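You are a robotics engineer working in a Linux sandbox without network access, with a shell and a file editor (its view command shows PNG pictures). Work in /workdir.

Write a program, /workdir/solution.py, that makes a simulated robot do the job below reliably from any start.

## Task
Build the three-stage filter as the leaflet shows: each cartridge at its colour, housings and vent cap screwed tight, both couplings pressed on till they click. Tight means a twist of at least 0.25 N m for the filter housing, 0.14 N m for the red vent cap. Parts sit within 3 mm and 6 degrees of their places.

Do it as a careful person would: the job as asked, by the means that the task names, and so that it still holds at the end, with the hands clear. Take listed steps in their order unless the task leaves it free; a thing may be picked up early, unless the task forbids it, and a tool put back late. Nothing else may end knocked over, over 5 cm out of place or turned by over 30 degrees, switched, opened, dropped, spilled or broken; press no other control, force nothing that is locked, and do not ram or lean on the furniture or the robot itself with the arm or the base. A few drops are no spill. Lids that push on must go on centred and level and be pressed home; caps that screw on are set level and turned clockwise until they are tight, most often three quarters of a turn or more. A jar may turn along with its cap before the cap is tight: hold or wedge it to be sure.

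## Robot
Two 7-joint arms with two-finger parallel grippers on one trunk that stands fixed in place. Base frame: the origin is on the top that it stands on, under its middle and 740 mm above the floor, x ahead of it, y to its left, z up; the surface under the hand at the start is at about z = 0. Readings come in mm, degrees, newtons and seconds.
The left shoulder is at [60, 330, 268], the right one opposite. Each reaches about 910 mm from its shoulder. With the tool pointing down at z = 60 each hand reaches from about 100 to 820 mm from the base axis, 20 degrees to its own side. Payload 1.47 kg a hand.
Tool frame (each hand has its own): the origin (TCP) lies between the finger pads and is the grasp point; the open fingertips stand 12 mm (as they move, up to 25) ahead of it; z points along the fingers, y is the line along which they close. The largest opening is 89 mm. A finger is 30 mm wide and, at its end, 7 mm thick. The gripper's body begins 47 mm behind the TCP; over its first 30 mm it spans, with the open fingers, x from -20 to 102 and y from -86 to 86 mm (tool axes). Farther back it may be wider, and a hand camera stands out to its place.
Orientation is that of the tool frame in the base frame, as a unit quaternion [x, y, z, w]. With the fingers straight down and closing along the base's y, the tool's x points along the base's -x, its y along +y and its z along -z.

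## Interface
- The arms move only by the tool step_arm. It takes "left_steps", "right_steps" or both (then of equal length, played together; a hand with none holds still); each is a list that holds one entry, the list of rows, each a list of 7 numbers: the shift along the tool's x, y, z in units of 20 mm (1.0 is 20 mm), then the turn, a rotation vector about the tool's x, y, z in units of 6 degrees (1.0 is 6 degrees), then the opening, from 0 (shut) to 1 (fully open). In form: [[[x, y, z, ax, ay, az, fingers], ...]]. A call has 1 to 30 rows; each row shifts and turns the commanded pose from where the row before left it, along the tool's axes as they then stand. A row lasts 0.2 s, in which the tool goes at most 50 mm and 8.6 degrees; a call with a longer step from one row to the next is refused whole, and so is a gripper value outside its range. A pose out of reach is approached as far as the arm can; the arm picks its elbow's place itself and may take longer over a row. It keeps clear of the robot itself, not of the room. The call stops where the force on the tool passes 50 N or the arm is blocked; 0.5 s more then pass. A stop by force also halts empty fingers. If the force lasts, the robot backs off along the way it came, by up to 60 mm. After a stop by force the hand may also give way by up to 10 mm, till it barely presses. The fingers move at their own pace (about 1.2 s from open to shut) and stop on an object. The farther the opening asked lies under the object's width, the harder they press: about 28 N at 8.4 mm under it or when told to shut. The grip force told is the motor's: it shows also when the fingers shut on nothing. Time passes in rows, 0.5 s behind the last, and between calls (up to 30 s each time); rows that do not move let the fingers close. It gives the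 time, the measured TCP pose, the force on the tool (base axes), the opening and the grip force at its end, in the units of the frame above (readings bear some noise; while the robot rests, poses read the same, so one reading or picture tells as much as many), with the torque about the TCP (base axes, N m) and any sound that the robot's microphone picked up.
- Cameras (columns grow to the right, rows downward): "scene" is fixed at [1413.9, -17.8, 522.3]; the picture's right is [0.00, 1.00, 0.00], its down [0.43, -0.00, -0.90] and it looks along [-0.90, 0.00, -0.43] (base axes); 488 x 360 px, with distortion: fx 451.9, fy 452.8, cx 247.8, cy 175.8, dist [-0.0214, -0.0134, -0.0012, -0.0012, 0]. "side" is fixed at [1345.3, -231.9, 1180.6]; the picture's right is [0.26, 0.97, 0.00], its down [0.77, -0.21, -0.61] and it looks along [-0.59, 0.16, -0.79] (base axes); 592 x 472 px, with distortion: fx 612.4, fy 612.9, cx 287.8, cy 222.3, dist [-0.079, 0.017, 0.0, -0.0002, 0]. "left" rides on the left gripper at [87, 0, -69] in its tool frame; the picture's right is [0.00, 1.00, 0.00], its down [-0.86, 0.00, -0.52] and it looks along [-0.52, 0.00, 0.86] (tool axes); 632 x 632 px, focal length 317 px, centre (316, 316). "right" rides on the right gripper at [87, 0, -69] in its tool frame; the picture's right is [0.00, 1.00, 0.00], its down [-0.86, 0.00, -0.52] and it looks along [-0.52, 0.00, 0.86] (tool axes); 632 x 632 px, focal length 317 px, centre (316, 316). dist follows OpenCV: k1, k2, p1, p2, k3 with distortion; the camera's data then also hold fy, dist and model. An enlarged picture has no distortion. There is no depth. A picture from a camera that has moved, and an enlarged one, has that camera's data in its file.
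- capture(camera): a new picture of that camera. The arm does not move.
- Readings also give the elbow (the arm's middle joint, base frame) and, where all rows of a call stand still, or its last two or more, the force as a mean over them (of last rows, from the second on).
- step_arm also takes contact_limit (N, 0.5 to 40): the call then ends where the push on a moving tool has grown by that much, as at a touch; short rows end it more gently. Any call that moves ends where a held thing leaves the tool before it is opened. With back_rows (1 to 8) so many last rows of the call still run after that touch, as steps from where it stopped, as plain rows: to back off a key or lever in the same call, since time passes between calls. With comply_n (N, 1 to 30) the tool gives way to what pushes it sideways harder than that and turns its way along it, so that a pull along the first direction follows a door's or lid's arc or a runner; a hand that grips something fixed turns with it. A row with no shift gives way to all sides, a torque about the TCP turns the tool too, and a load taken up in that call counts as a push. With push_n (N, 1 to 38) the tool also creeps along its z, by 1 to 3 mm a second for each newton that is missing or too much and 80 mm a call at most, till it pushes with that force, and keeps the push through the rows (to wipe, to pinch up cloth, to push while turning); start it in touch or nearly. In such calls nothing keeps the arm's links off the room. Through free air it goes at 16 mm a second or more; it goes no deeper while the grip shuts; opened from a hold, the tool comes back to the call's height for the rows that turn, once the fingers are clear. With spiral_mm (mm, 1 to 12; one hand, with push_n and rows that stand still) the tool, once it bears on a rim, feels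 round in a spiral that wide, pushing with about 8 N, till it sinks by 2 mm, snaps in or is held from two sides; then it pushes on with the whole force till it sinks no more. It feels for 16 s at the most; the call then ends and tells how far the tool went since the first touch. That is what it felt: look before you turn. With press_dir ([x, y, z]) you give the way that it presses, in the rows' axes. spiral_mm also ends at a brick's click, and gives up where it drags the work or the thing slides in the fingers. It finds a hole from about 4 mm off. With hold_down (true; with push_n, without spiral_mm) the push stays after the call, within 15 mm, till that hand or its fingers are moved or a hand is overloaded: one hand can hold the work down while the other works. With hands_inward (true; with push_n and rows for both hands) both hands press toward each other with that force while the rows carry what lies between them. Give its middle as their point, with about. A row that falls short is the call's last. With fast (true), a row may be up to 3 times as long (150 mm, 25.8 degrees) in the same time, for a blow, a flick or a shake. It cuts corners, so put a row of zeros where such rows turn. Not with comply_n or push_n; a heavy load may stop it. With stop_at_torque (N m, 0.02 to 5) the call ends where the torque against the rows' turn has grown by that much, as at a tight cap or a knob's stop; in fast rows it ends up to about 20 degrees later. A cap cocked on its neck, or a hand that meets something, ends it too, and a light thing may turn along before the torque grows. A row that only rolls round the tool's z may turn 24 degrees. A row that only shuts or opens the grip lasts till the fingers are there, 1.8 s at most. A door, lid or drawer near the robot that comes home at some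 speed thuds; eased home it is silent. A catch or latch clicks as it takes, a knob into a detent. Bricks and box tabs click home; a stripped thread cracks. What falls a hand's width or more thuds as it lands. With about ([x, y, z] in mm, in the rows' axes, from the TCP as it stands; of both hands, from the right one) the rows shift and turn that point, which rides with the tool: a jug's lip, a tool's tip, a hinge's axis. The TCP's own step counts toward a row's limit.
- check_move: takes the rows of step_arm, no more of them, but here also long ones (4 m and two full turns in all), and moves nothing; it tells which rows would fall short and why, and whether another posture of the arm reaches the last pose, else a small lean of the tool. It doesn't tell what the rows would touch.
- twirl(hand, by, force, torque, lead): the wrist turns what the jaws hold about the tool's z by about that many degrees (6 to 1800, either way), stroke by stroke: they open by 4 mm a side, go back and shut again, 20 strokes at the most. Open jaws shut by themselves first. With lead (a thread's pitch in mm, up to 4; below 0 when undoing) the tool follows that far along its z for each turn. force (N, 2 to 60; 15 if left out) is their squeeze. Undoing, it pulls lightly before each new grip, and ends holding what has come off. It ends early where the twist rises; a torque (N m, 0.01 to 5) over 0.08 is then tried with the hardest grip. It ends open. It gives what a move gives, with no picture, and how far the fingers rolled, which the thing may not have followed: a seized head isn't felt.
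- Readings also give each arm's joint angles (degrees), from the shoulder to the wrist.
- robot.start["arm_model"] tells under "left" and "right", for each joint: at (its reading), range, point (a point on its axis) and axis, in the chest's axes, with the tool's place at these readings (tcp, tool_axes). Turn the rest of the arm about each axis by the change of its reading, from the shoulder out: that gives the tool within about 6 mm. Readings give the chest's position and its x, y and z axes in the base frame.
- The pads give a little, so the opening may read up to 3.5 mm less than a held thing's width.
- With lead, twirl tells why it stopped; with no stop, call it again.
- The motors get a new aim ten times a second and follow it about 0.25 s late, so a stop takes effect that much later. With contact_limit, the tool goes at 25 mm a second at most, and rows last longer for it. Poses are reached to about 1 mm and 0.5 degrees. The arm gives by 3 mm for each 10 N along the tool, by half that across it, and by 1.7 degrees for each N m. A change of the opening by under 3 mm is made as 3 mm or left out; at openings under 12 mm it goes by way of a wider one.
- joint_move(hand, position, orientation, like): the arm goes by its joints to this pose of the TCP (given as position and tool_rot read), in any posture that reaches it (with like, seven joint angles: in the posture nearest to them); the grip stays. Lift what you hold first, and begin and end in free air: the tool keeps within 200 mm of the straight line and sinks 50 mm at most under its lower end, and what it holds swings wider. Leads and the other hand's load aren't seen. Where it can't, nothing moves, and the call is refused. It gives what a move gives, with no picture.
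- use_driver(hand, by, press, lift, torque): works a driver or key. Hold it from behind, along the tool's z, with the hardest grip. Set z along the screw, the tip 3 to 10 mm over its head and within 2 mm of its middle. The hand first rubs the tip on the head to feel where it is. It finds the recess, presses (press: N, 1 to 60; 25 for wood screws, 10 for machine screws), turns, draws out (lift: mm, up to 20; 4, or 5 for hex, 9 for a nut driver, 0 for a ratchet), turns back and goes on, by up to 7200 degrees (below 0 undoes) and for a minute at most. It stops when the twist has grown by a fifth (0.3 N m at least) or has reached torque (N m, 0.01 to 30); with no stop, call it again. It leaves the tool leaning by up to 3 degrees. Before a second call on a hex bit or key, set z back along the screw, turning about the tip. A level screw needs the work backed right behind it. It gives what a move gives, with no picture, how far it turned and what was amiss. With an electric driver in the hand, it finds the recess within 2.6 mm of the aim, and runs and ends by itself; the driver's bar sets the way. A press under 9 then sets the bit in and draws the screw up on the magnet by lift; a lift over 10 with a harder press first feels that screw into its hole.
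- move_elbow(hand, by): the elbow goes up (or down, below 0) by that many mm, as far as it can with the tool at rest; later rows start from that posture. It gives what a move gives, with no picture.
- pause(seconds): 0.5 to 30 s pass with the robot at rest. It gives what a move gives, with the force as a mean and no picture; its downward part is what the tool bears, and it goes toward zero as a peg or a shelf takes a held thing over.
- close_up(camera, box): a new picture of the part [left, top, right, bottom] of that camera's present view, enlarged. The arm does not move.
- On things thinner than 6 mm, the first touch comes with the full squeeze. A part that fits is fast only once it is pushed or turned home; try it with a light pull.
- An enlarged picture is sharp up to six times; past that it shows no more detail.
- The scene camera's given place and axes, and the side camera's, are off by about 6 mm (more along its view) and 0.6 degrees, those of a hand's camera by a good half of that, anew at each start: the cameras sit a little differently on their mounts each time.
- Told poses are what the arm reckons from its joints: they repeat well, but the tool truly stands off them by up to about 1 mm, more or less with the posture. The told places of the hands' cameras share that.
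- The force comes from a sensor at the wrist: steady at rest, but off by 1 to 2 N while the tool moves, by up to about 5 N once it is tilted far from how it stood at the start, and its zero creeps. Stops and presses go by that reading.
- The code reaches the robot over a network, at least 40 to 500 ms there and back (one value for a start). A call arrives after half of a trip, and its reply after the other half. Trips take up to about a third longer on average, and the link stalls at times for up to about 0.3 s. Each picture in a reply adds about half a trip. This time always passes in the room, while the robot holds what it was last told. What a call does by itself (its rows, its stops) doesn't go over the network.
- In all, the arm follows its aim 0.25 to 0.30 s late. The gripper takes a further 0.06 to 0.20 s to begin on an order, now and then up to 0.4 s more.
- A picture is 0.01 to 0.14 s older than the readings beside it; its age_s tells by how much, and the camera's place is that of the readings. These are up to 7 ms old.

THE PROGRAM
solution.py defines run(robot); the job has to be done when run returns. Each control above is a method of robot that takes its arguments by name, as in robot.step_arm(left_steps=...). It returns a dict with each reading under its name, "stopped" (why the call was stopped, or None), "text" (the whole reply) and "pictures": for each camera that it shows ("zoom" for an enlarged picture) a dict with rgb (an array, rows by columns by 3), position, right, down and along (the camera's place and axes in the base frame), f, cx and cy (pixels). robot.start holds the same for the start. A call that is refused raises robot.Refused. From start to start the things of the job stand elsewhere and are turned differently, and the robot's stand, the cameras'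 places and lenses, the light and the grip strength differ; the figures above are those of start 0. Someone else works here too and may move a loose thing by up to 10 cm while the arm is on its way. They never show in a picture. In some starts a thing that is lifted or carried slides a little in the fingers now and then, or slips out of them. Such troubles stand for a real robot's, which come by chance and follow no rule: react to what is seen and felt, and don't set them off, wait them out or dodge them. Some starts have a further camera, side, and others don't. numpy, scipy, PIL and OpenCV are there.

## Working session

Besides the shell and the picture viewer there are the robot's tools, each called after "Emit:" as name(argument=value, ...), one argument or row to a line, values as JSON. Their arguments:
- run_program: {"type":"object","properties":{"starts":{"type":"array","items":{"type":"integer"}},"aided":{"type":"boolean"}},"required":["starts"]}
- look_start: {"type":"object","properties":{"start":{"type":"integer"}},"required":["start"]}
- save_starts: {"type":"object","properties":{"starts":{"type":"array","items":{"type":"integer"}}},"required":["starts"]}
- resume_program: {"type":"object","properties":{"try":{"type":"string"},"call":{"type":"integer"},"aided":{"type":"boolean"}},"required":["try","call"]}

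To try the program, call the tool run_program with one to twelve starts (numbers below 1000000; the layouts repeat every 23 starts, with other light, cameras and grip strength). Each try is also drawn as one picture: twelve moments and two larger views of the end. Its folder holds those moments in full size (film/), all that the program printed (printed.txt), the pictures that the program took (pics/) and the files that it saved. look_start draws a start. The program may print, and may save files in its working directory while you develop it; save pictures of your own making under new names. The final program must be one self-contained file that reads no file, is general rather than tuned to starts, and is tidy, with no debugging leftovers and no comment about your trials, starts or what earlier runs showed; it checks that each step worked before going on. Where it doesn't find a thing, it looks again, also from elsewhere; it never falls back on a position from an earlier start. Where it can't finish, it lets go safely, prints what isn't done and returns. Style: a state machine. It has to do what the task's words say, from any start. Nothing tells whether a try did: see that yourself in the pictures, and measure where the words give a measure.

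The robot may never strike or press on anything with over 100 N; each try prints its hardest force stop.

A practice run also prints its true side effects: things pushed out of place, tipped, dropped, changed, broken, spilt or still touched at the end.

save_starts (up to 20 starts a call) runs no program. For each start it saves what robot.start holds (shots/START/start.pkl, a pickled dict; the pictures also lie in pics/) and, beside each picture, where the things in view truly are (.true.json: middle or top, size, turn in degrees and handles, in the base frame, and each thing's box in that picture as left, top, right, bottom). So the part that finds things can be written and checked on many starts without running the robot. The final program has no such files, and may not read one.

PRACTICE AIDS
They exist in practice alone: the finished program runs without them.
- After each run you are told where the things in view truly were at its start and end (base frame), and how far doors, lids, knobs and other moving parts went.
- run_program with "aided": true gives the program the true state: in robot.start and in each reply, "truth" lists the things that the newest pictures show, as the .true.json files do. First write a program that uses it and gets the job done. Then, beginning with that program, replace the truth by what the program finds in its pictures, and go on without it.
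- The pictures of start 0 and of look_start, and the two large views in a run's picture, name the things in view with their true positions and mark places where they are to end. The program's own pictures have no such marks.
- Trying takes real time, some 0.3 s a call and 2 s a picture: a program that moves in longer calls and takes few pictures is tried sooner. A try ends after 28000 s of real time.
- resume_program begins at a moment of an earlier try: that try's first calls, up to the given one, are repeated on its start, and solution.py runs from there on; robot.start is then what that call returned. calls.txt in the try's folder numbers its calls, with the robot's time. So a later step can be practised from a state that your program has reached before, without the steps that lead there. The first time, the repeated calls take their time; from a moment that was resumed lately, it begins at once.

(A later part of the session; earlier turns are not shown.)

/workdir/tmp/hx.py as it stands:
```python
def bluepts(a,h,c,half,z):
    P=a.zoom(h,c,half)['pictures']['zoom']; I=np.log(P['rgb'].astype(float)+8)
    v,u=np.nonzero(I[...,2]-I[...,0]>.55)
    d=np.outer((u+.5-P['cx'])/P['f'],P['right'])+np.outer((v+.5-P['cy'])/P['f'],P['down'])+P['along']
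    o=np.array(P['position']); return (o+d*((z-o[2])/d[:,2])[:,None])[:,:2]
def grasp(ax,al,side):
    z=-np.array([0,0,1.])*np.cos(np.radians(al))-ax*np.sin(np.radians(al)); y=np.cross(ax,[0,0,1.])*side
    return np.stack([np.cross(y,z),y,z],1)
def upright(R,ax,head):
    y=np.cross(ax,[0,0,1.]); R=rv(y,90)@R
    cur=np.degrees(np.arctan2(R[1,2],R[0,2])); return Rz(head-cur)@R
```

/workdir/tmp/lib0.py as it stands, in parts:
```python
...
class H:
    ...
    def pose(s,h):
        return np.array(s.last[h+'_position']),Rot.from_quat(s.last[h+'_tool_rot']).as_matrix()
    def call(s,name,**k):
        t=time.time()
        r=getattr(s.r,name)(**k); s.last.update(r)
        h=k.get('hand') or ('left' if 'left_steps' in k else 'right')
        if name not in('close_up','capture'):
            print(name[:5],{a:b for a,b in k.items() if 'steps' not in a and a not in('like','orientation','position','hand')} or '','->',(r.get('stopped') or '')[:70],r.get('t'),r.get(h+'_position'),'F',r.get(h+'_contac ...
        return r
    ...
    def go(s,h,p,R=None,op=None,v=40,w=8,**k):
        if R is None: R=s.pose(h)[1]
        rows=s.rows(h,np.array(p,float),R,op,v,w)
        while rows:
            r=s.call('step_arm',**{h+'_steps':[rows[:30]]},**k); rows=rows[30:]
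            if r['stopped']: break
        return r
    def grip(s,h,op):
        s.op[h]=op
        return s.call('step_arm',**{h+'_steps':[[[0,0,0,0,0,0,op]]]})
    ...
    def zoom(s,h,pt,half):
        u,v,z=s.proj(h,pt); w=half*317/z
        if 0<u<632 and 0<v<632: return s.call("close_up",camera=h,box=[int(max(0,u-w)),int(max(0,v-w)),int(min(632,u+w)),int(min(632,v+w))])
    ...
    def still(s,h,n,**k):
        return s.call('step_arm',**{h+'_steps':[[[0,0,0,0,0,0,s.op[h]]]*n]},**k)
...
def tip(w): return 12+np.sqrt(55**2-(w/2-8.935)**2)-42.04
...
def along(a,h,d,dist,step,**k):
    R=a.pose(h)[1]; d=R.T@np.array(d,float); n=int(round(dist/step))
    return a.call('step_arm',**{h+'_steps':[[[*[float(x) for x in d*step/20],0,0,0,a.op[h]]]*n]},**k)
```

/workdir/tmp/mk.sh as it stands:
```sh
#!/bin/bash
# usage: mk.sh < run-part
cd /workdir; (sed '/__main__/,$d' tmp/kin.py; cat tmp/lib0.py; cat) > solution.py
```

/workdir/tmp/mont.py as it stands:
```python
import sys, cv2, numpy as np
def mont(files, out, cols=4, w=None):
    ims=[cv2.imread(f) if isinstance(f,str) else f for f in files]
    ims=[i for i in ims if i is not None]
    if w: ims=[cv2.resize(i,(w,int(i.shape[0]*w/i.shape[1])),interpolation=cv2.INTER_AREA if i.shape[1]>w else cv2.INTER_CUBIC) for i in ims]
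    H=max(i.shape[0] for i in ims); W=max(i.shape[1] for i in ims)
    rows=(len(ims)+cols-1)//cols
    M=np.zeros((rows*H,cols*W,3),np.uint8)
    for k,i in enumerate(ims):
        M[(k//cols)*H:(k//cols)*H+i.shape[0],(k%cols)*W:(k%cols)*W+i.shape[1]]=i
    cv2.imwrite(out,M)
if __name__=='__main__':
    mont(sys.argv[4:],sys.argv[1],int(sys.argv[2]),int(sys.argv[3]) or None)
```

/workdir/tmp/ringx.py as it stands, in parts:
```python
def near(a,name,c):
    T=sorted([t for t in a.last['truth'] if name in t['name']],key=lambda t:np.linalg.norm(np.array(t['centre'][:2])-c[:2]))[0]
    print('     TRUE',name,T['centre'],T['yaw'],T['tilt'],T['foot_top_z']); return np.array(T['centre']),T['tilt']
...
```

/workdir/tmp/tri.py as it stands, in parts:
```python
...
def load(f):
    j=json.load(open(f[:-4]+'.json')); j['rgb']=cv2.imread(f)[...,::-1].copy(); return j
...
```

View /workdir/tmp/m1.png

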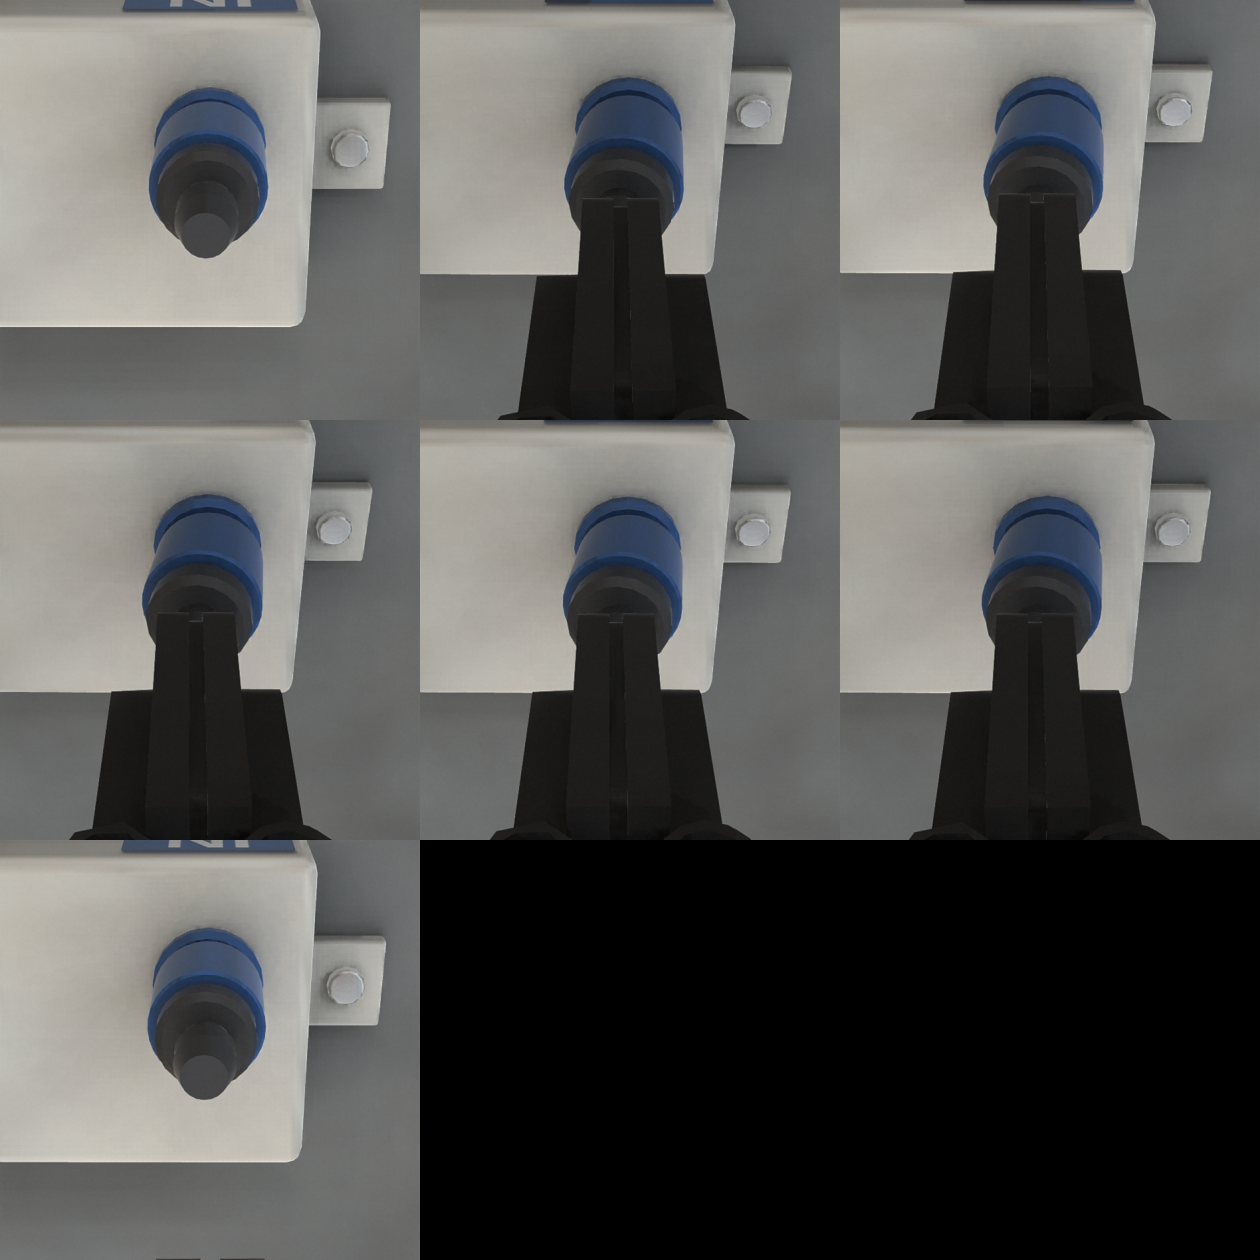

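View /workdir/start0/pics/000_side.png

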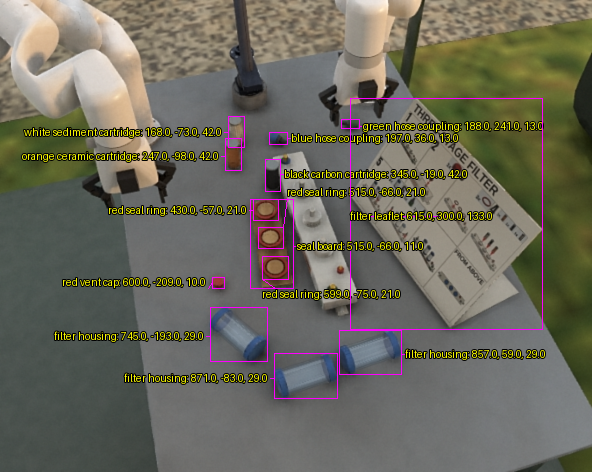

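```bash
cd /workdir; ls start0 start0/pics runs/023_start0 runs/023_start0/film; cat start0/pics/000_side.json | cut -c1-1500
```

```text
runs/023_start0:
calls.txt
film
film.png
pics
printed.txt
solution.py

runs/023_start0/film:
00_352s.png
01_352s.png
02_372s.png
03_372s.png
04_393s.png
05_393s.png
06_415s.png
07_415s.png
08_439s.png
09_439s.png
10_450s.png
11_450s.png

start0:
pics

start0/pics:
000_left.json
000_left.png
000_right.json
000_right.png
000_scene.json
000_scene.png
000_side.json
000_side.png
{"position": [1345.3, -231.9, 1180.6], "right": [0.2602, 0.9655, 0.0], "down": [0.7653, -0.2063, -0.6098], "along": [-0.5888, 0.1587, -0.7926], "f": 612.4, "cx": 287.8, "cy": 222.3, "fy": 612.9, "dist": [-0.079, 0.017, 0.0, -0.0002, 0], "model": "radial", "age_s": 0.038}
```

```bash
cd /workdir; (cat tmp/ringx.py tmp/hx.py; cat <<'E'
def run(robot):
    a=H(robot); h='left'; a.op[h]=0
    B=np.array([299.02,28.55,55.6+23.5]); R=a.pose(h)[1]
    a.grip(h,.45)
    a.go(h,[299.2,28.2,50+tip(25)],R,v=10); a.grip(h,0); a.zoom(h,B-[0,0,15],45); near(a,'blue hose',B)
    for f in (15,25,38):
        r=a.still(h,10,push_n=f); a.zoom(h,B-[0,0,15],45); near(a,'blue hose',B)
    print(r['text'])
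    for i in range(3):
        r=along(a,h,[0,0,-1],2,.5); a.zoom(h,B-[0,0,15],45); near(a,'blue hose',B)
        if r[h+'_contact_force'][2]>42: break
    for i in range(14):
        r=along(a,h,[0,0,1],2,1); 
        if r[h+'_contact_force'][2]<-8: break
    near(a,'blue hose',B)
    a.grip(h,.45)
    along(a,h,[0,0,1],100,20); a.zoom(h,B-[0,0,15],45); near(a,'blue hose',B)
E
) | tmp/mk.sh
```

```text
(no output)
```

Emit:
resume_program(
  try="022_start0",
  call=205,
  aided=true,
)

```text
start 0: the program ran to its end; ended at 463 s after 23 calls; force stops 1, the hardest at 51 N; side effects: none; picture: runs/024_start0/film.png
truly, at the start (base frame, mm): red seal ring middle [430.0, -57.0, 21.0], turned -6.0 degrees; white sediment cartridge middle [168.0, -73.0, 42.0], turned 154.0 degrees; red seal ring middle [515.0, -66.0, 21.0], turned -6.0 degrees; black carbon cartridge middle [345.0, -19.0, 42.0], turned 165.0 degrees; red seal ring middle [599.0, -75.0, 21.0], turned -6.0 degrees; orange ceramic cartridge middle [247.0, -98.0, 42.0], turned -162.0 degrees; filter housing middle [857.0, 59.0, 29.0], turned -76.0 degrees; filter housing middle [871.0, -83.0, 29.0], turned -77.0 degrees; filter housing middle [745.0, -193.0, 29.0], turned 42.0 degrees; blue hose coupling middle [197.0, 36.0, 13.0], turned 46.0 degrees; green hose coupling middle [188.0, 241.0, 13.0], turned -109.0 degrees; red vent cap middle [600.0, -209.0, 10.0], turned -119.0 degrees; filter leaflet middle [615.0, 300.0, 133.0], turned 12.0 degrees; seal board middle [515.0, -66.0, 11.0], turned -6.0 degrees
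truly, at the end (base frame, mm): red seal ring middle [409.0, 40.0, 37.0], turned -5.0 degrees; white sediment cartridge middle [410.0, 40.0, 93.0], turned 154.0 degrees; red seal ring middle [500.0, 40.0, 37.0], turned -6.0 degrees; black carbon cartridge middle [500.0, 40.0, 93.0], turned 153.0 degrees; red seal ring middle [617.0, -72.0, 19.0], turned -12.0 degrees; orange ceramic cartridge middle [247.0, -98.0, 42.0], turned -162.0 degrees; filter housing middle [857.0, 59.0, 29.0], turned -76.0 degrees; filter housing middle [871.0, -83.0, 29.0], turned -77.0 degrees; filter housing middle [500.0, 40.0, 96.0], turned -112.0 degrees; blue hose coupling middle [300.0, 28.0, 63.0], turned -142.0 degrees; green hose coupling middle [188.0, 241.0, 13.0], turned -109.0 degrees; red vent cap middle [600.0, -209.0, 10.0], turned -119.0 degrees; seal board middle [523.0, -66.0, 11.0], turned -6.0 degrees; filter leaflet middle [615.0, 300.0, 133.0], turned 12.0 degrees
['heard: snap']
     TRUE blue hose [300.0, 28.0, 63.0] -142.0 0 [39.0, 86.0]
step_ {'push_n': 38} ->  447.2 [300.0, 26.4, 63.6] F [-7.6, 10.5, 37.0] Tz -0.15 op 24.8 27.4 
     TRUE blue hose [300.0, 28.0, 63.0] -142.0 0 [39.0, 86.0]
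t: 447.2
left_position: [300.0, 26.4, 63.6]
left_tool_rot: [-0.706, 0.708, -0.003, -0.002]
left_contact_force: [-7.6, 10.5, 37.0]
left_mean force: [-7.92, 10.36, 36.74]
left_torque: [0.33, 0.39, -0.15]
left_opening: 24.8
left_gripper_force: 27.4
left_joint angles: [49.8, 1.9, 1.7, 146.0, 0.3, 31.8, -38.9]
left_elbow: [99.1, 280.8, 559.0]
right_position: [450.6, -349.2, 330.2]
right_tool_rot: [0.996, -0.086, -0.001, -0.001]
right_contact_force: [0.0, -0.5, 0.6]
right_mean force: [0.04, -0.48, 0.52]
right_torque: [0.06, 0.02, 0.0]
right_opening: 88.8
right_gripper_force: 0.1
right_joint angles: [-2.9, -16.9, 0.0, 117.5, 0.1, 79.5, 6.9]
right_elbow: [24.9, -328.1, 564.0]
left joints allow a turn about the tool's z of: [140.0, -210.0]
chest position: [-0.0, -0.0, 267.9]
chest axes: [[1.0, 0.0, 0.0004], [0.0, 1.0, 0.0], [-0.0004, 0.0, 1.0]]
step_  ->  449.3 [300.0, 26.4, 63.6] F [-9.0, 12.4, 41.9] Tz -0.15 op 24.8 27.9 
     TRUE blue hose [300.0, 28.0, 63.0] -142.0 0 [39.0, 86.0]
step_  -> stopped in row 4 (left hand): the force on the tool passed its limit a 451.4 [299.9, 26.4, 63.8] F [0.6, -0.1, 0.5] Tz -0.04 op 24.8 27.4 ['stops so far: 1, the hardest at 51 N']
     TRUE blue hose [300.0, 28.0, 63.0] -142.0 0 [39.0, 86.0]
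step_  ->  453.5 [300.0, 26.4, 63.8] F [-1.4, 1.5, 5.0] Tz -0.02 op 24.8 28.0 ['stops so far: 1, the hardest at 51 N']
     TRUE blue hose [300.0, 28.0, 63.0] -142.0 0 [39.0, 86.0]
step_  ->  455.1 [300.0, 26.4, 63.8] F [0.1, -0.4, 0.3] Tz -0.02 op 24.8 28.5 ['stops so far: 1, the hardest at 51 N']
step_  ->  456.3 [300.0, 26.4, 63.8] F [1.6, -2.1, -0.2] Tz -0.02 op 24.8 28.0 ['stops so far: 1, the hardest at 51 N']
step_  ->  457.5 [299.9, 26.4, 63.8] F [2.8, -3.7, -5.2] Tz -0.02 op 24.8 28.0 ['stops so far: 1, the hardest at 51 N']
step_  ->  458.7 [299.9, 26.5, 64.1] F [4.1, -5.4, -9.6] Tz -0.02 op 24.8 28.2 ['stops so far: 1, the hardest at 51 N']
     TRUE blue hose [300.0, 28.0, 63.0] -142.0 0 [39.0, 86.0]
step_  ->  460.6 [300.0, 26.4, 64.1] F [0.0, -0.4, -0.2] Tz -0.01 op 39.6 0.0 ['stops so far: 1, the hardest at 51 N']
step_  ->  462.4 [300.5, 26.6, 169.7] F [0.1, -0.1, -0.2] Tz -0.03 op 39.6 0.2 ['stops so far: 1, the hardest at 51 N']
     TRUE blue hose [300.0, 28.0, 63.0] -142.0 0 [39.0, 86.0]
```

```bash
cd /workdir; head -n 12 runs/024_start0/printed.txt | cut -c1-220
```

```text
step_  ->  432.3 [299.3, 27.7, 201.2] F [0.1, -0.3, -0.1] Tz -0.03 op 40.0 0.1 
step_  ->  435.7 [299.7, 28.3, 74.7] F [0.0, -0.3, -0.1] Tz -0.02 op 40.0 0.1 
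step_  ->  437.4 [300.0, 28.3, 75.1] F [1.3, -0.1, 0.3] Tz -0.01 op 24.8 28.5 
     TRUE blue hose [300.0, 27.0, 68.0] -145.0 1 [44.0, 92.0]
step_ {'push_n': 15} ->  440.7 [300.1, 27.9, 74.0] F [-1.2, 5.2, 14.4] Tz -0.03 op 24.8 28.1 
     TRUE blue hose [300.0, 27.0, 67.0] -144.0 2 [43.0, 91.0]
step_ {'push_n': 25} ->  443.9 [300.0, 26.5, 64.9] F [-3.9, 4.7, 21.9] Tz -0.11 op 24.8 28.3 ['heard: snap']
     TRUE blue hose [300.0, 28.0, 63.0] -142.0 0 [39.0, 86.0]
step_ {'push_n': 38} ->  447.2 [300.0, 26.4, 63.6] F [-7.6, 10.5, 37.0] Tz -0.15 op 24.8 27.4 
     TRUE blue hose [300.0, 28.0, 63.0] -142.0 0 [39.0, 86.0]
t: 447.2
left_position: [300.0, 26.4, 63.6]
```

```bash
cd /workdir; ls runs/022_start0/pics | tr '\n' ' '; python3 tmp/mont.py tmp/m1.png 3 420 $(ls runs/022_start0/pics/*zoom.png | head -7 | tail -6)
```

```text
191_zoom.json 191_zoom.png 195_zoom.json 195_zoom.png 198_zoom.json 198_zoom.png 203_zoom.json 203_zoom.png 205_zoom.json 205_zoom.png 207_zoom.json 207_zoom.png 209_zoom.json 209_zoom.png 218_zoom.json 218_zoom.png 220_zoom.json 220_zoom.png 222_zoom.json 222_zoom.png 224_zoom.json 224_zoom.png 226_zoom.json 226_zoom.png 228_zoom.json 228_zoom.png 230_zoom.json 230_zoom.png 232_zoom.json 232_zoom.png 234_zoom.json 234_zoom.png 237_zoom.json 237_zoom.png 239_zoom.json 239_zoom.png 241_zoom.json 241_zoom.png 243_zoom.json 243_zoom.png 245_zoom.json 245_zoom.png 247_zoom.json 247_zoom.png 
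```

View /workdir/tmp/m1.png

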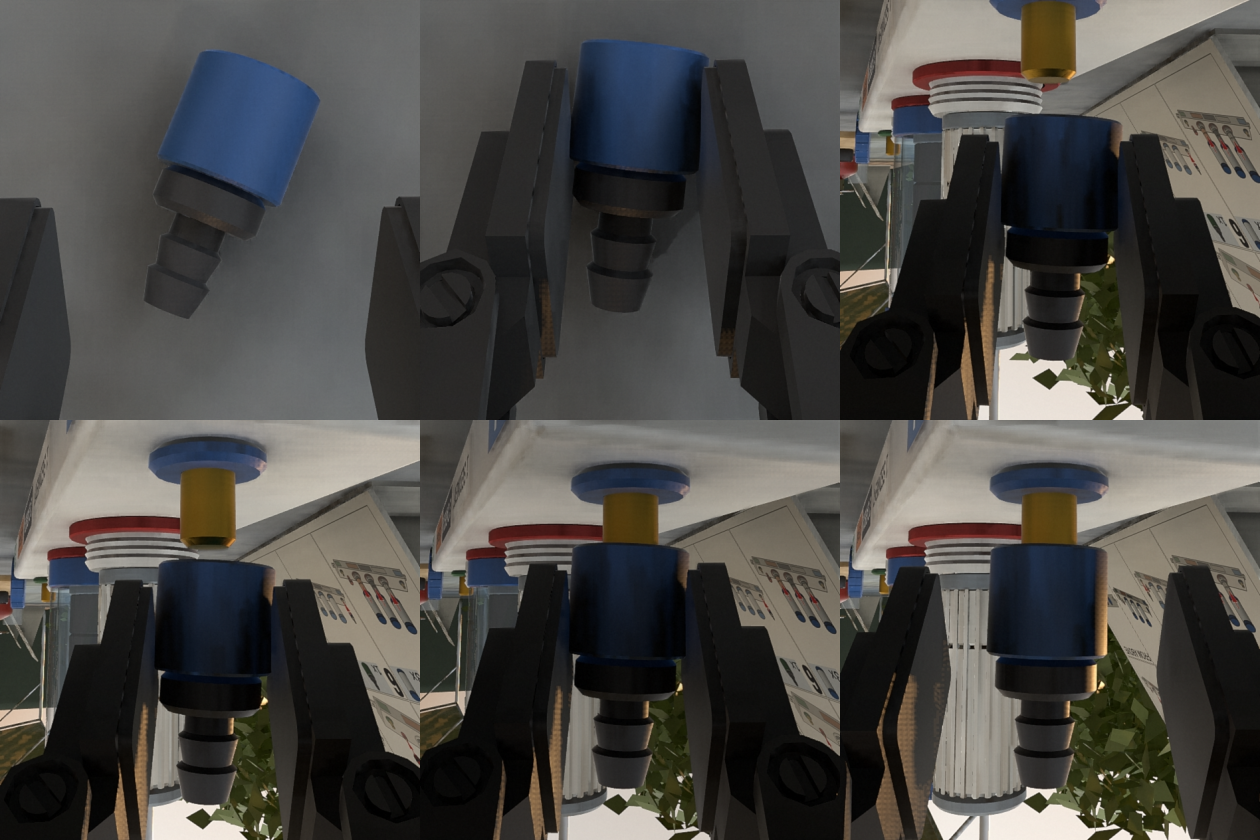

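```bash
cd /workdir; sed -n 168,178p runs/022_start0/calls.txt; (cat tmp/ringx.py tmp/hx.py; cat <<'E'
def run(robot):
    a=H(robot); h='left'; a.op[h]=0
    B=np.array([299.02,28.55,55.6+23.5]); R=a.pose(h)[1]
    a.grip(h,.3)
    a.go(h,[299.0,28.5,50.5+34+tip(12)],R,v=10); a.grip(h,0); a.zoom(h,B-[0,0,15],45); near(a,'blue hose',B)
    for f in (12,20,26,32,38):
        r=a.still(h,8,push_n=f); a.zoom(h,B-[0,0,15],45); near(a,'blue hose',B)
        print([k for k in r.keys() if not k.startswith(('left','right'))])
        if 'snap' in r['text']: break
    for i in range(14):
        r=along(a,h,[0,0,1],3,1); 
        if r[h+'_contact_force'][2]<-4: break
    near(a,'blue hose',B)
    a.grip(h,.45)
    along(a,h,[0,0,1],100,20); a.zoom(h,B-[0,0,15],45); near(a,'blue hose',B)
E
) | tmp/mk.sh
```

```text
168 389.0 s step_arm
169 389.3 s close_up
170 391.1 s step_arm
171 392.8 s step_arm
172 394.6 s step_arm
173 396.6 s joint_move
174 399.0 s step_arm
175 402.6 s step_arm
176 404.0 s step_arm
177 404.3 s close_up
178 405.8 s step_arm
```

Emit:
resume_program(
  try="022_start0",
  call=173,
  aided=true,
)

```text
start 0: the program ran to its end; ended at 442 s after 31 calls; force stops 0; side effects: none; picture: runs/025_start0/film.png
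truly, at the start (base frame, mm): red seal ring middle [430.0, -57.0, 21.0], turned -6.0 degrees; white sediment cartridge middle [168.0, -73.0, 42.0], turned 154.0 degrees; red seal ring middle [515.0, -66.0, 21.0], turned -6.0 degrees; black carbon cartridge middle [345.0, -19.0, 42.0], turned 165.0 degrees; red seal ring middle [599.0, -75.0, 21.0], turned -6.0 degrees; orange ceramic cartridge middle [247.0, -98.0, 42.0], turned -162.0 degrees; filter housing middle [857.0, 59.0, 29.0], turned -76.0 degrees; filter housing middle [871.0, -83.0, 29.0], turned -77.0 degrees; filter housing middle [745.0, -193.0, 29.0], turned 42.0 degrees; blue hose coupling middle [197.0, 36.0, 13.0], turned 46.0 degrees; green hose coupling middle [188.0, 241.0, 13.0], turned -109.0 degrees; red vent cap middle [600.0, -209.0, 10.0], turned -119.0 degrees; filter leaflet middle [615.0, 300.0, 133.0], turned 12.0 degrees; seal board middle [515.0, -66.0, 11.0], turned -6.0 degrees
truly, at the end (base frame, mm): red seal ring middle [409.0, 40.0, 37.0], turned -5.0 degrees; white sediment cartridge middle [410.0, 40.0, 93.0], turned 154.0 degrees; red seal ring middle [500.0, 40.0, 37.0], turned -6.0 degrees; black carbon cartridge middle [500.0, 40.0, 93.0], turned 153.0 degrees; red seal ring middle [617.0, -72.0, 19.0], turned -12.0 degrees; orange ceramic cartridge middle [247.0, -98.0, 42.0], turned -162.0 degrees; filter housing middle [857.0, 59.0, 29.0], turned -76.0 degrees; filter housing middle [871.0, -83.0, 29.0], turned -77.0 degrees; filter housing middle [500.0, 40.0, 96.0], turned -112.0 degrees; blue hose coupling middle [288.0, 19.0, 70.0], turned -141.0 degrees; green hose coupling middle [188.0, 241.0, 13.0], turned -109.0 degrees; red vent cap middle [600.0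, -209.0, 10.0], turned -119.0 degrees; seal board middle [523.0, -66.0, 11.0], turned -6.0 degrees; filter leaflet middle [615.0, 300.0, 133.0], turned 12.0 degrees
9 
     TRUE blue hose [300.0, 26.0, 69.0] -145.0 6 [44.0, 94.0]
['stopped', 'text', 't', 'chest position', 'chest axes', 'truth', 'pictures']
step_ {'push_n': 20} ->  408.2 [301.1, 25.6, 101.5] F [-2.3, 2.6, 19.8] Tz -0.02 op 12.4 27.7 
     TRUE blue hose [301.0, 25.0, 69.0] -144.0 8 [43.0, 94.0]
['stopped', 'text', 't', 'chest position', 'chest axes', 'truth', 'pictures']
step_ {'push_n': 26} ->  411.1 [301.4, 25.2, 101.1] F [-5.0, 4.4, 27.4] Tz -0.01 op 12.4 27.9 
     TRUE blue hose [301.0, 25.0, 68.0] -144.0 9 [43.0, 94.0]
['stopped', 'text', 't', 'chest position', 'chest axes', 'truth', 'pictures']
step_ {'push_n': 32} ->  414.0 [301.4, 24.9, 100.8] F [-6.0, 5.8, 31.7] Tz -0.02 op 12.4 27.6 
     TRUE blue hose [301.0, 25.0, 68.0] -144.0 9 [43.0, 94.0]
['stopped', 'text', 't', 'chest position', 'chest axes', 'truth', 'pictures']
step_ {'push_n': 38} ->  416.8 [301.5, 24.7, 100.6] F [-8.2, 8.9, 39.1] Tz -0.04 op 12.4 27.8 
     TRUE blue hose [301.0, 25.0, 68.0] -144.0 9 [42.0, 94.0]
['stopped', 'text', 't', 'chest position', 'chest axes', 'truth', 'pictures']
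step_  ->  418.8 [301.2, 25.0, 100.6] F [-6.5, 6.5, 32.3] Tz -0.04 op 12.4 28.1 
step_  ->  420.2 [301.1, 25.1, 100.5] F [-4.4, 3.7, 25.2] Tz -0.03 op 12.4 28.0 
step_  ->  421.7 [301.0, 25.2, 100.5] F [-2.2, 1.0, 18.2] Tz -0.02 op 12.4 27.9 
step_  ->  423.2 [300.8, 25.4, 100.6] F [-0.4, 0.2, 12.1] Tz -0.02 op 12.4 27.5 
step_  ->  424.7 [300.2, 26.5, 100.6] F [1.3, -1.9, 5.5] Tz -0.02 op 12.4 28.0 
step_  ->  426.1 [300.0, 27.5, 100.9] F [1.9, -2.4, 0.7] Tz -0.02 op 12.4 27.2 
step_  ->  427.6 [299.3, 28.9, 101.4] F [3.4, -1.9, -0.2] Tz -0.02 op 12.4 28.2 
step_  ->  429.0 [299.2, 28.9, 103.5] F [2.5, -0.4, -0.2] Tz -0.02 op 12.4 27.5 
step_  ->  430.5 [299.3, 28.8, 109.4] F [0.2, -0.2, -0.2] Tz -0.03 op 12.4 28.2 
step_  ->  432.0 [299.4, 28.7, 112.3] F [0.4, -0.3, -0.4] Tz -0.02 op 12.4 27.4 
step_  ->  433.4 [299.1, 29.0, 115.3] F [0.2, -0.3, -0.2] Tz -0.03 op 12.4 28.0 
step_  ->  434.9 [298.9, 28.5, 118.1] F [0.1, -0.1, -0.3] Tz -0.02 op 12.4 27.5 
step_  ->  436.3 [298.9, 28.6, 121.2] F [0.1, -0.1, -0.4] Tz -0.03 op 12.4 27.9 
step_  ->  437.8 [298.6, 29.0, 124.1] F [0.3, -0.2, -0.2] Tz -0.03 op 12.4 27.9 
     TRUE blue hose [299.0, 27.0, 92.0] -144.0 2 [68.0, 115.0]
step_  ->  439.4 [298.7, 28.9, 124.0] F [0.2, -0.2, 0.0] Tz -0.03 op 40.0 0.0 
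step_  ->  441.3 [298.2, 29.0, 223.9] F [-0.1, -0.2, 0.2] Tz -0.04 op 40.0 0.0 
     TRUE blue hose [288.0, 19.0, 70.0] -141.0 39 [44.0, 96.0]
```

```bash
cd /workdir; (cat tmp/ringx.py tmp/hx.py; cat <<'E'
def shift(a,h,d,n=2,**k):
    R=a.pose(h)[1]; d=R.T@np.array(d,float)/n
    return a.call('step_arm',**{h+'_steps':[[[*[float(x) for x in d/20],0,0,0,a.op[h]]]*n]},**k)
def run(robot):
    a=H(robot); h='left'; a.op[h]=0
    B=np.array([299.02,28.55,55.6+23.5]); R=a.pose(h)[1]
    a.grip(h,.4)
    a.go(h,[299.0,28.5,50.5+25+tip(21)],R,v=10); a.grip(h,0); a.zoom(h,B-[0,0,15],45); near(a,'blue hose',B)
    for f in range(22):
        e=B[:2]-a.pose(h)[0][:2]; F=np.array(a.last[h+'_contact_force'])
        r=shift(a,h,[*np.clip(e*.7,-1,1),-1.5]); a.zoom(h,B-[0,0,15],45); near(a,'blue hose',B)
        if 'snap' in r['text'] or r[h+'_contact_force'][2]>40: break
    a.grip(h,.45)
    along(a,h,[0,0,1],100,20); a.zoom(h,B-[0,0,15],45); near(a,'blue hose',B)
E
) | tmp/mk.sh
```

```text
(no output)
```

Emit:
resume_program(
  try="022_start0",
  call=173,
  aided=true,
)

```text
start 0: the program ran to its end; ended at 431 s after 35 calls; force stops 0; side effects: none; picture: runs/026_start0/film.png
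truly, at the start (base frame, mm): red seal ring middle [430.0, -57.0, 21.0], turned -6.0 degrees; white sediment cartridge middle [168.0, -73.0, 42.0], turned 154.0 degrees; red seal ring middle [515.0, -66.0, 21.0], turned -6.0 degrees; black carbon cartridge middle [345.0, -19.0, 42.0], turned 165.0 degrees; red seal ring middle [599.0, -75.0, 21.0], turned -6.0 degrees; orange ceramic cartridge middle [247.0, -98.0, 42.0], turned -162.0 degrees; filter housing middle [857.0, 59.0, 29.0], turned -76.0 degrees; filter housing middle [871.0, -83.0, 29.0], turned -77.0 degrees; filter housing middle [745.0, -193.0, 29.0], turned 42.0 degrees; blue hose coupling middle [197.0, 36.0, 13.0], turned 46.0 degrees; green hose coupling middle [188.0, 241.0, 13.0], turned -109.0 degrees; red vent cap middle [600.0, -209.0, 10.0], turned -119.0 degrees; filter leaflet middle [615.0, 300.0, 133.0], turned 12.0 degrees; seal board middle [515.0, -66.0, 11.0], turned -6.0 degrees
truly, at the end (base frame, mm): red seal ring middle [409.0, 40.0, 37.0], turned -5.0 degrees; white sediment cartridge middle [410.0, 40.0, 93.0], turned 154.0 degrees; red seal ring middle [500.0, 40.0, 37.0], turned -6.0 degrees; black carbon cartridge middle [500.0, 40.0, 93.0], turned 153.0 degrees; red seal ring middle [617.0, -72.0, 19.0], turned -12.0 degrees; orange ceramic cartridge middle [247.0, -98.0, 42.0], turned -162.0 degrees; filter housing middle [857.0, 59.0, 29.0], turned -76.0 degrees; filter housing middle [871.0, -83.0, 29.0], turned -77.0 degrees; filter housing middle [500.0, 40.0, 96.0], turned -112.0 degrees; blue hose coupling middle [300.0, 27.0, 63.0], turned -144.0 degrees; green hose coupling middle [188.0, 241.0, 13.0], turned -109.0 degrees; red vent cap middle [600.0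, -209.0, 10.0], turned -119.0 degrees; seal board middle [523.0, -66.0, 11.0], turned -6.0 degrees; filter leaflet middle [615.0, 300.0, 133.0], turned 12.0 degrees
8.2 [299.0, 28.8, 200.1] F [0.0, -0.2, -0.1] Tz -0.03 op 36.0 0.1 
step_  ->  401.1 [299.4, 28.5, 99.7] F [0.1, -0.2, 0.0] Tz -0.02 op 36.0 0.1 
step_  ->  402.7 [299.3, 28.5, 99.9] F [0.0, -0.3, 0.2] Tz -0.02 op 20.8 28.4 
     TRUE blue hose [299.0, 27.0, 74.0] -144.0 3 [50.0, 99.0]
step_  ->  404.4 [299.3, 28.5, 99.9] F [-0.6, 0.5, 2.5] Tz -0.01 op 20.8 28.2 
     TRUE blue hose [299.0, 27.0, 74.0] -144.0 3 [50.0, 99.0]
step_  ->  406.1 [299.1, 28.5, 99.2] F [0.0, 1.6, 5.7] Tz -0.01 op 20.8 28.1 
     TRUE blue hose [299.0, 27.0, 73.0] -144.0 3 [49.0, 98.0]
step_  ->  407.7 [299.2, 28.4, 98.3] F [-1.9, 2.1, 7.7] Tz -0.02 op 20.8 28.0 
     TRUE blue hose [299.0, 27.0, 73.0] -144.0 3 [48.0, 97.0]
step_  ->  409.5 [299.1, 28.4, 98.2] F [-0.7, 0.9, 8.1] Tz -0.02 op 20.8 28.3 
     TRUE blue hose [299.0, 27.0, 73.0] -144.0 3 [48.0, 97.0]
step_  ->  411.1 [299.3, 28.4, 95.1] F [0.3, -0.1, 5.0] Tz -0.02 op 20.8 28.0 
     TRUE blue hose [299.0, 27.0, 69.0] -144.0 3 [45.0, 94.0]
step_  ->  412.8 [299.3, 28.3, 94.6] F [-0.3, 0.7, 6.9] Tz -0.02 op 20.8 27.8 
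     TRUE blue hose [299.0, 27.0, 69.0] -144.0 3 [45.0, 93.0]
step_  ->  414.4 [299.4, 28.6, 94.0] F [-1.0, 1.5, 9.3] Tz -0.01 op 20.8 28.5 
     TRUE blue hose [299.0, 27.0, 68.0] -144.0 3 [44.0, 93.0]
step_  ->  416.0 [299.5, 28.5, 93.5] F [-1.7, 2.5, 11.6] Tz -0.02 op 20.8 28.2 
     TRUE blue hose [299.0, 27.0, 68.0] -144.0 3 [44.0, 92.0]
step_  ->  417.7 [299.3, 28.1, 93.2] F [-0.7, 3.3, 13.5] Tz -0.01 op 20.8 27.8 
     TRUE blue hose [299.0, 27.0, 68.0] -144.0 4 [43.0, 92.0]
step_  ->  419.3 [299.4, 27.9, 92.8] F [-1.2, 2.3, 15.3] Tz -0.02 op 20.8 27.7 
     TRUE blue hose [299.0, 27.0, 67.0] -144.0 4 [43.0, 92.0]
step_  ->  421.0 [299.3, 28.0, 92.3] F [-1.7, 3.1, 17.4] Tz -0.02 op 20.8 28.1 
     TRUE blue hose [299.0, 27.0, 67.0] -144.0 4 [42.0, 91.0]
step_  ->  422.7 [299.3, 28.0, 91.8] F [-0.3, 1.9, 17.9] Tz -0.02 op 20.8 28.4 
     TRUE blue hose [299.0, 26.0, 66.0] -144.0 4 [42.0, 91.0]
step_  ->  424.3 [299.3, 28.0, 91.8] F [-1.2, 2.9, 20.9] Tz -0.02 op 20.8 28.1 
     TRUE blue hose [299.0, 26.0, 66.0] -144.0 4 [42.0, 91.0]
step_  ->  425.9 [299.4, 28.2, 88.9] F [-0.7, 2.6, 18.6] Tz -0.02 op 20.8 27.6 ['heard: snap']
     TRUE blue hose [300.0, 27.0, 63.0] -144.0 4 [39.0, 88.0]
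step_  ->  428.2 [299.4, 28.4, 88.8] F [0.3, -0.2, 0.0] Tz -0.02 op 39.6 0.0 
step_  ->  430.0 [297.2, 29.7, 179.7] F [0.4, -0.4, 0.0] Tz -0.04 op 39.6 0.0 
     TRUE blue hose [300.0, 27.0, 63.0] -144.0 4 [39.0, 88.0]
```

```bash
cd /workdir; cat tmp/truth.py; python3 - <<'E'
import pickle,json,glob,numpy as np
from scipy.spatial.transform import Rotation as Rot
for s in range(23):
    st=pickle.load(open(f'shots/{s}/start.pkl','rb'))
    T={}
    for f in glob.glob(f'shots/{s}/pics/*.true.json'):
        for t in json.load(open(f))['things']: T[(t['name'],tuple(t['centre']))]=t
    o=''
    for h,sy in(('left',330),('right',-330)):
        p=np.array(st[h+'_position']); R=Rot.from_quat(st[h+'_tool_rot']).as_matrix()
        o+=f" {h[0]} d{np.hypot(p[0]-60,p[1]-sy):.0f} z{p[2]:.0f} t{np.degrees(np.arccos(-R[2,2])):.0f}"
    o+=' n%d '%len(T)+' '.join(k[0].split()[-1][:4]+str(t['tilt']) for k,t in sorted(T.items()) if k[0].split()[-1] in('housing','coupling') or t['tilt'])
    o+=' foot%s'%sorted({t['foot_top_z'][0] for t in T.values()})
    print(s,o,'side' in st['pictures'])
E
```

```text
import json,glob
def truth(s):
    T={}
    for f in sorted(glob.glob(f'/workdir/shots/{s}/pics/*.true.json')):
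        for t in json.load(open(f))['things']:
            T[(t['name'],tuple(t['centre']))]=t
    return list(T.values())
if __name__=='__main__':
    for s in range(25):
        print('==',s, '; '.join(f"{t['name'].replace('cartridge','c').replace('hose coupling','cp').replace('filter ','')} {[int(v) for v in t['centre']]} y{int(t['yaw'])}{' T' if t['tilt'] else ''}" for t in sorted(truth(s),key=lambda t:t['name']) if 'ring' not in t['name']))
    S=set()
    for s in range(40):
        for t in truth(s): S.add((t['name'],tuple(t['size']),t['tilt'],tuple(t['foot_top_z'])))
    for x in sorted(S): print(x)
0  l d417 z287 t0 r d490 z287 t0 n14 coup90 hous90 hous90 hous90 coup90 foot[0.0, 18.0] True
1  l d353 z348 t0 r d345 z341 t0 n14 coup90 hous90 hous90 hous90 coup90 foot[0.0, 18.0] True
2  l d332 z313 t0 r d437 z282 t0 n14 coup90 hous90 hous90 hous90 coup0 foot[0.0, 18.0] True
3  l d416 z278 t0 r d384 z292 t0 n14 coup90 hous90 hous90 hous90 coup90 foot[0.0, 18.0] True
4  l d411 z370 t0 r d369 z316 t0 n14 coup90 hous90 hous90 hous90 coup90 foot[0.0, 18.0] True
5  l d460 z276 t0 r d300 z362 t0 n14 coup90 hous90 hous90 hous90 coup90 foot[0.0, 18.0] True
6  l d392 z332 t0 r d343 z339 t0 n13 coup90 hous90 hous90 hous90 foot[0.0, 18.0] True
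7  l d360 z347 t0 r d380 z375 t0 n14 coup90 hous90 hous90 hous90 coup0 foot[0.0, 18.0] True
8  l d542 z278 t0 r d357 z377 t0 n13 coup90 hous90 hous90 hous90 coup90 foot[0.0, 18.0] True
9  l d363 z372 t0 r d605 z216 t0 n14 coup90 hous90 hous90 hous90 coup90 foot[0.0, 18.0] True
10  l d421 z313 t0 r d325 z321 t0 n14 coup90 hous90 hous90 hous90 coup90 foot[0.0, 18.0] True
11  l d520 z331 t0 r d490 z331 t0 n14 coup90 hous90 hous90 hous90 coup0 foot[-4.0, 0.0, 18.0] True
12  l d364 z345 t0 r d344 z315 t0 n14 coup90 hous90 hous90 hous90 coup0 foot[0.0, 18.0] True
13  l d323 z361 t0 r d605 z216 t0 n14 coup90 hous90 hous90 hous90 coup90 foot[0.0, 18.0] True
14  l d524 z375 t0 r d329 z339 t0 n14 coup90 hous90 hous90 hous90 coup90 foot[0.0, 18.0] True
15  l d366 z377 t0 r d491 z308 t0 n13 coup90 hous90 hous90 hous0 coup0 foot[0.0, 18.0] True
16  l d404 z290 t0 r d299 z369 t0 n14 coup90 hous90 hous90 hous90 coup0 foot[0.0, 18.0] True
17  l d316 z372 t0 r d369 z369 t0 n14 coup90 hous90 hous90 hous90 coup0 foot[0.0, 18.0] True
18  l d303 z361 t0 r d388 z292 t0 n14 coup90 hous90 hous90 hous90 coup90 foot[0.0, 18.0] True
19  l d442 z377 t0 r d416 z290 t0 n14 coup90 hous90 hous90 hous90 coup90 foot[0.0, 18.0] True
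20  l d362 z323 t0 r d490 z323 t0 n14 coup90 hous0 hous90 hous90 coup90 foot[0.0, 18.0] True
21  l d508 z288 t0 r d331 z321 t0 n14 coup90 hous90 hous90 hous90 coup90 foot[0.0, 18.0] True
22  l d424 z290 t0 r d310 z374 t0 n14 coup90 hous90 hous90 hous90 coup90 foot[0.0, 18.0] True
```

```bash
cd /workdir; cat tmp/ba.py; cat tmp/mont.py; python3 tmp/mont.py tmp/m1.png 4 400 shots/{2,8,15,3,5,11,17,19}/pics/000_scene.png
```

```text
import sys; sys.path.insert(0,'tmp')
from tri import *
from scipy.spatial.transform import Rotation as Rot
from scipy.optimize import least_squares
np.set_printoptions(precision=2,suppress=True,linewidth=160)
A=np.linspace(0,2*np.pi,64,endpoint=False)
def rev(prof,c=(0,0)):
    return np.concatenate([np.c_[c[0]+r*np.cos(A),c[1]+r*np.sin(A),np.full(len(A),z)] for z,r in prof])
def maps(rgb):
    L=np.log(cv2.GaussianBlur(rgb.astype(np.float32),(0,0),0.8)+8); u=L[...,0]-L[...,1]; v=L[...,2]-L[...,1]
    m=(np.hypot(u,v)<0.2)&(L[...,1]>np.log(60)); u=u-np.median(u[m]); v=v-np.median(v[m])
    c=lambda a:np.clip(a,0,1)
    return dict(red=c((u+v)/.7),blue=c((v-u)/.7),green=c(np.minimum(-u,-v)/.28),brass=c((-v-abs(u))/.6),dark=c(1-L[...,1]/5)*3,light=L[...,1]*3)
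def proj(j,X,m):
    M=np.array([j['right'],j['down'],j['along']]); Y=(X-j['position'])@M.T
    Y=Rot.from_rotvec(np.radians(m[3:6])).apply(Y)+m[:3]
    return Y[:,:2]/Y[:,2:]*j['f']+[j['cx']+m[6],j['cy']+m[6]]
def samples(j,P,m,mat,rng,step=5):
    px=proj(j,P,m); h=cv2.convexHull(px.astype(np.float32),returnPoints=False).ravel()
    q=px[h]; e=np.roll(q,-1,0)-q; l=np.linalg.norm(e,axis=1); cl=np.r_[0,np.cumsum(l)]
    s=np.arange(0,cl[-1],step); k=np.searchsorted(cl,s,'right')-1; a=(s-cl[k])/l[k]
    p=q[k]+a[:,None]*e[k]; n=np.c_[e[k,1],-e[k,0]]/l[k,None]; n*=np.sign(((p-q.mean(0))*n).sum(1))[:,None]
    t=np.arange(-rng-4,rng+4.1,1); g=(p[:,None]+t[None,:,None]*n[:,None]).astype(np.float32)
    pr=cv2.remap(j['maps'][mat],g[...,0],g[...,1],cv2.INTER_LINEAR,borderMode=cv2.BORDER_REPLICATE)
    from scipy.ndimage import gaussian_filter1d as gf
    d=-gf(pr,1.3,axis=1,order=1)*3.3; b=(d*np.exp(-.5*(t/rng/1.2)**2))[:,4:-4].argmax(1)+4; r=np.arange(len(b))
    y0,y1,y2=d[r,b-1],d[r,b],d[r,b+1]; off=t[b]+np.clip(.5*(y0-y2)/(y0-2*y1+y2-1e-9),-.5,.5)
    ok=(y1>.25)&(p>4).all(1)&(p<628).all(1)
    return h[k][ok],np.roll(h,-1)[k][ok],a[ok],n[ok],(p+off[:,None]*n)[ok]
def solve(views,model,x,free,rngs,mount):
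    for rng in rngs:
        S=[]
        for j in views:
            for k,(mat,P) in enumerate(model(x)):
                px=proj(j,P,mount(x,j))
                if (px.max(0)<0).any() or (px.min(0)>632).any() or abs(px).max()>3000: continue
                S.append((j,k)+samples(j,P,mount(x,j),mat,rng))
        def res(y):
            z=dict(x); z.update(zip(free,y)); Ps=model(z)
            return np.concatenate([((proj(j,Ps[k][1][i]*(1-a[:,None])+Ps[k][1][i2]*a[:,None],mount(z,j))-t)*n).sum(1) for j,k,i,i2,a,n,t in S if len(a)])
        r=least_squares(res,[x[f] for f in free],loss='cauchy',f_scale=max(1,rng/5),max_nfev=15)
        x.update(zip(free,r.x)); print(rng,len(r.fun),np.median(abs(r.fun)))
    return x
def draw(views,model,x,mount,out,cols=6,w=320):
    from mont import mont
    ims=[]
    for j in views:
        im=j['rgb'][...,::-1].copy()
        for mat,P in model(x):
            px=proj(j,P,mount(x,j))
            if abs(px).max()<5000: cv2.polylines(im,[(cv2.convexHull(px.astype(np.float32))*16).astype(np.int32)],True,(255,255,0),1,cv2.LINE_AA,4)
        ims.append(im)
    mont(ims,out,cols,w)
if __name__=='__main__':
    fs=sorted(glob.glob('runs/007_start0/pics/*zoom.png'))[:12]+[f'runs/006_start0/pics/{i:03d}_zoom.png' for i in (9,14,18,19,24,25,42)]
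    V=[load(f) for f in fs]
    for j in V: j['maps']=maps(j['rgb'])
    def model(x):
        o=[]
        for mat,c in(('green',(x['gx'],x['gy'])),('blue',(x['bx'],x['by']))):
            o.append((mat,rev([(x['z0'],x['fr']),(x['fz'],x['fr'])],c)))
            o.append(('brass',rev([(x['fz'],x['nr']),(x['nz']-1.6,x['nr']),(x['nz'],x['nr']-1.6)],c)))
        c=(x['vx'],x['vy'])
        o.append(('red',rev([(x['z0'],x['vr']),(x['vz']-.6,x['vr']),(x['vz'],x['vr']-.6)],c)))
        o.append(('brass',rev([(x['vz'],x['sr']),(x['sz']-1,x['sr']),(x['sz'],x['sr']-1)],c)))
        return o
    x=dict(gx=697.6,gy=26,bx=297.3,by=29,vx=654.6,vy=62,z0=35,fr=13,fz=38,nr=6,nz=55,vr=8,vz=45,sr=3,sz=54,m0=0,m1=0,m2=0,m3=0,m4=0,m5=0,m6=-.5)
    mount=lambda x,j:np.array([x[f'm{i}'] for i in range(7)])
    x=solve(V,model,x,['gx','gy','bx','by','vx','vy','m0','m1','m2','m3','m4','m5'],[30,20,12],mount)
    x=solve(V,model,x,[k for k in x if k!='m6'],[12,8,6,5],mount)
    print({k:round(float(v),2) for k,v in x.items()})
    draw(V,model,x,mount,'tmp/m1.png',5,380)
    json.dump({k:float(v) for k,v in x.items()},open('tmp/ba0.json','w'))
import sys, cv2, numpy as np
def mont(files, out, cols=4, w=None):
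    ims=[cv2.imread(f) if isinstance(f,str) else f for f in files]
    ims=[i for i in ims if i is not None]
    if w: ims=[cv2.resize(i,(w,int(i.shape[0]*w/i.shape[1])),interpolation=cv2.INTER_AREA if i.shape[1]>w else cv2.INTER_CUBIC) for i in ims]
    H=max(i.shape[0] for i in ims); W=max(i.shape[1] for i in ims)
    rows=(len(ims)+cols-1)//cols
    M=np.zeros((rows*H,cols*W,3),np.uint8)
    for k,i in enumerate(ims):
        M[(k//cols)*H:(k//cols)*H+i.shape[0],(k%cols)*W:(k%cols)*W+i.shape[1]]=i
    cv2.imwrite(out,M)
if __name__=='__main__':
    mont(sys.argv[4:],sys.argv[1],int(sys.argv[2]),int(sys.argv[3]) or None)
```

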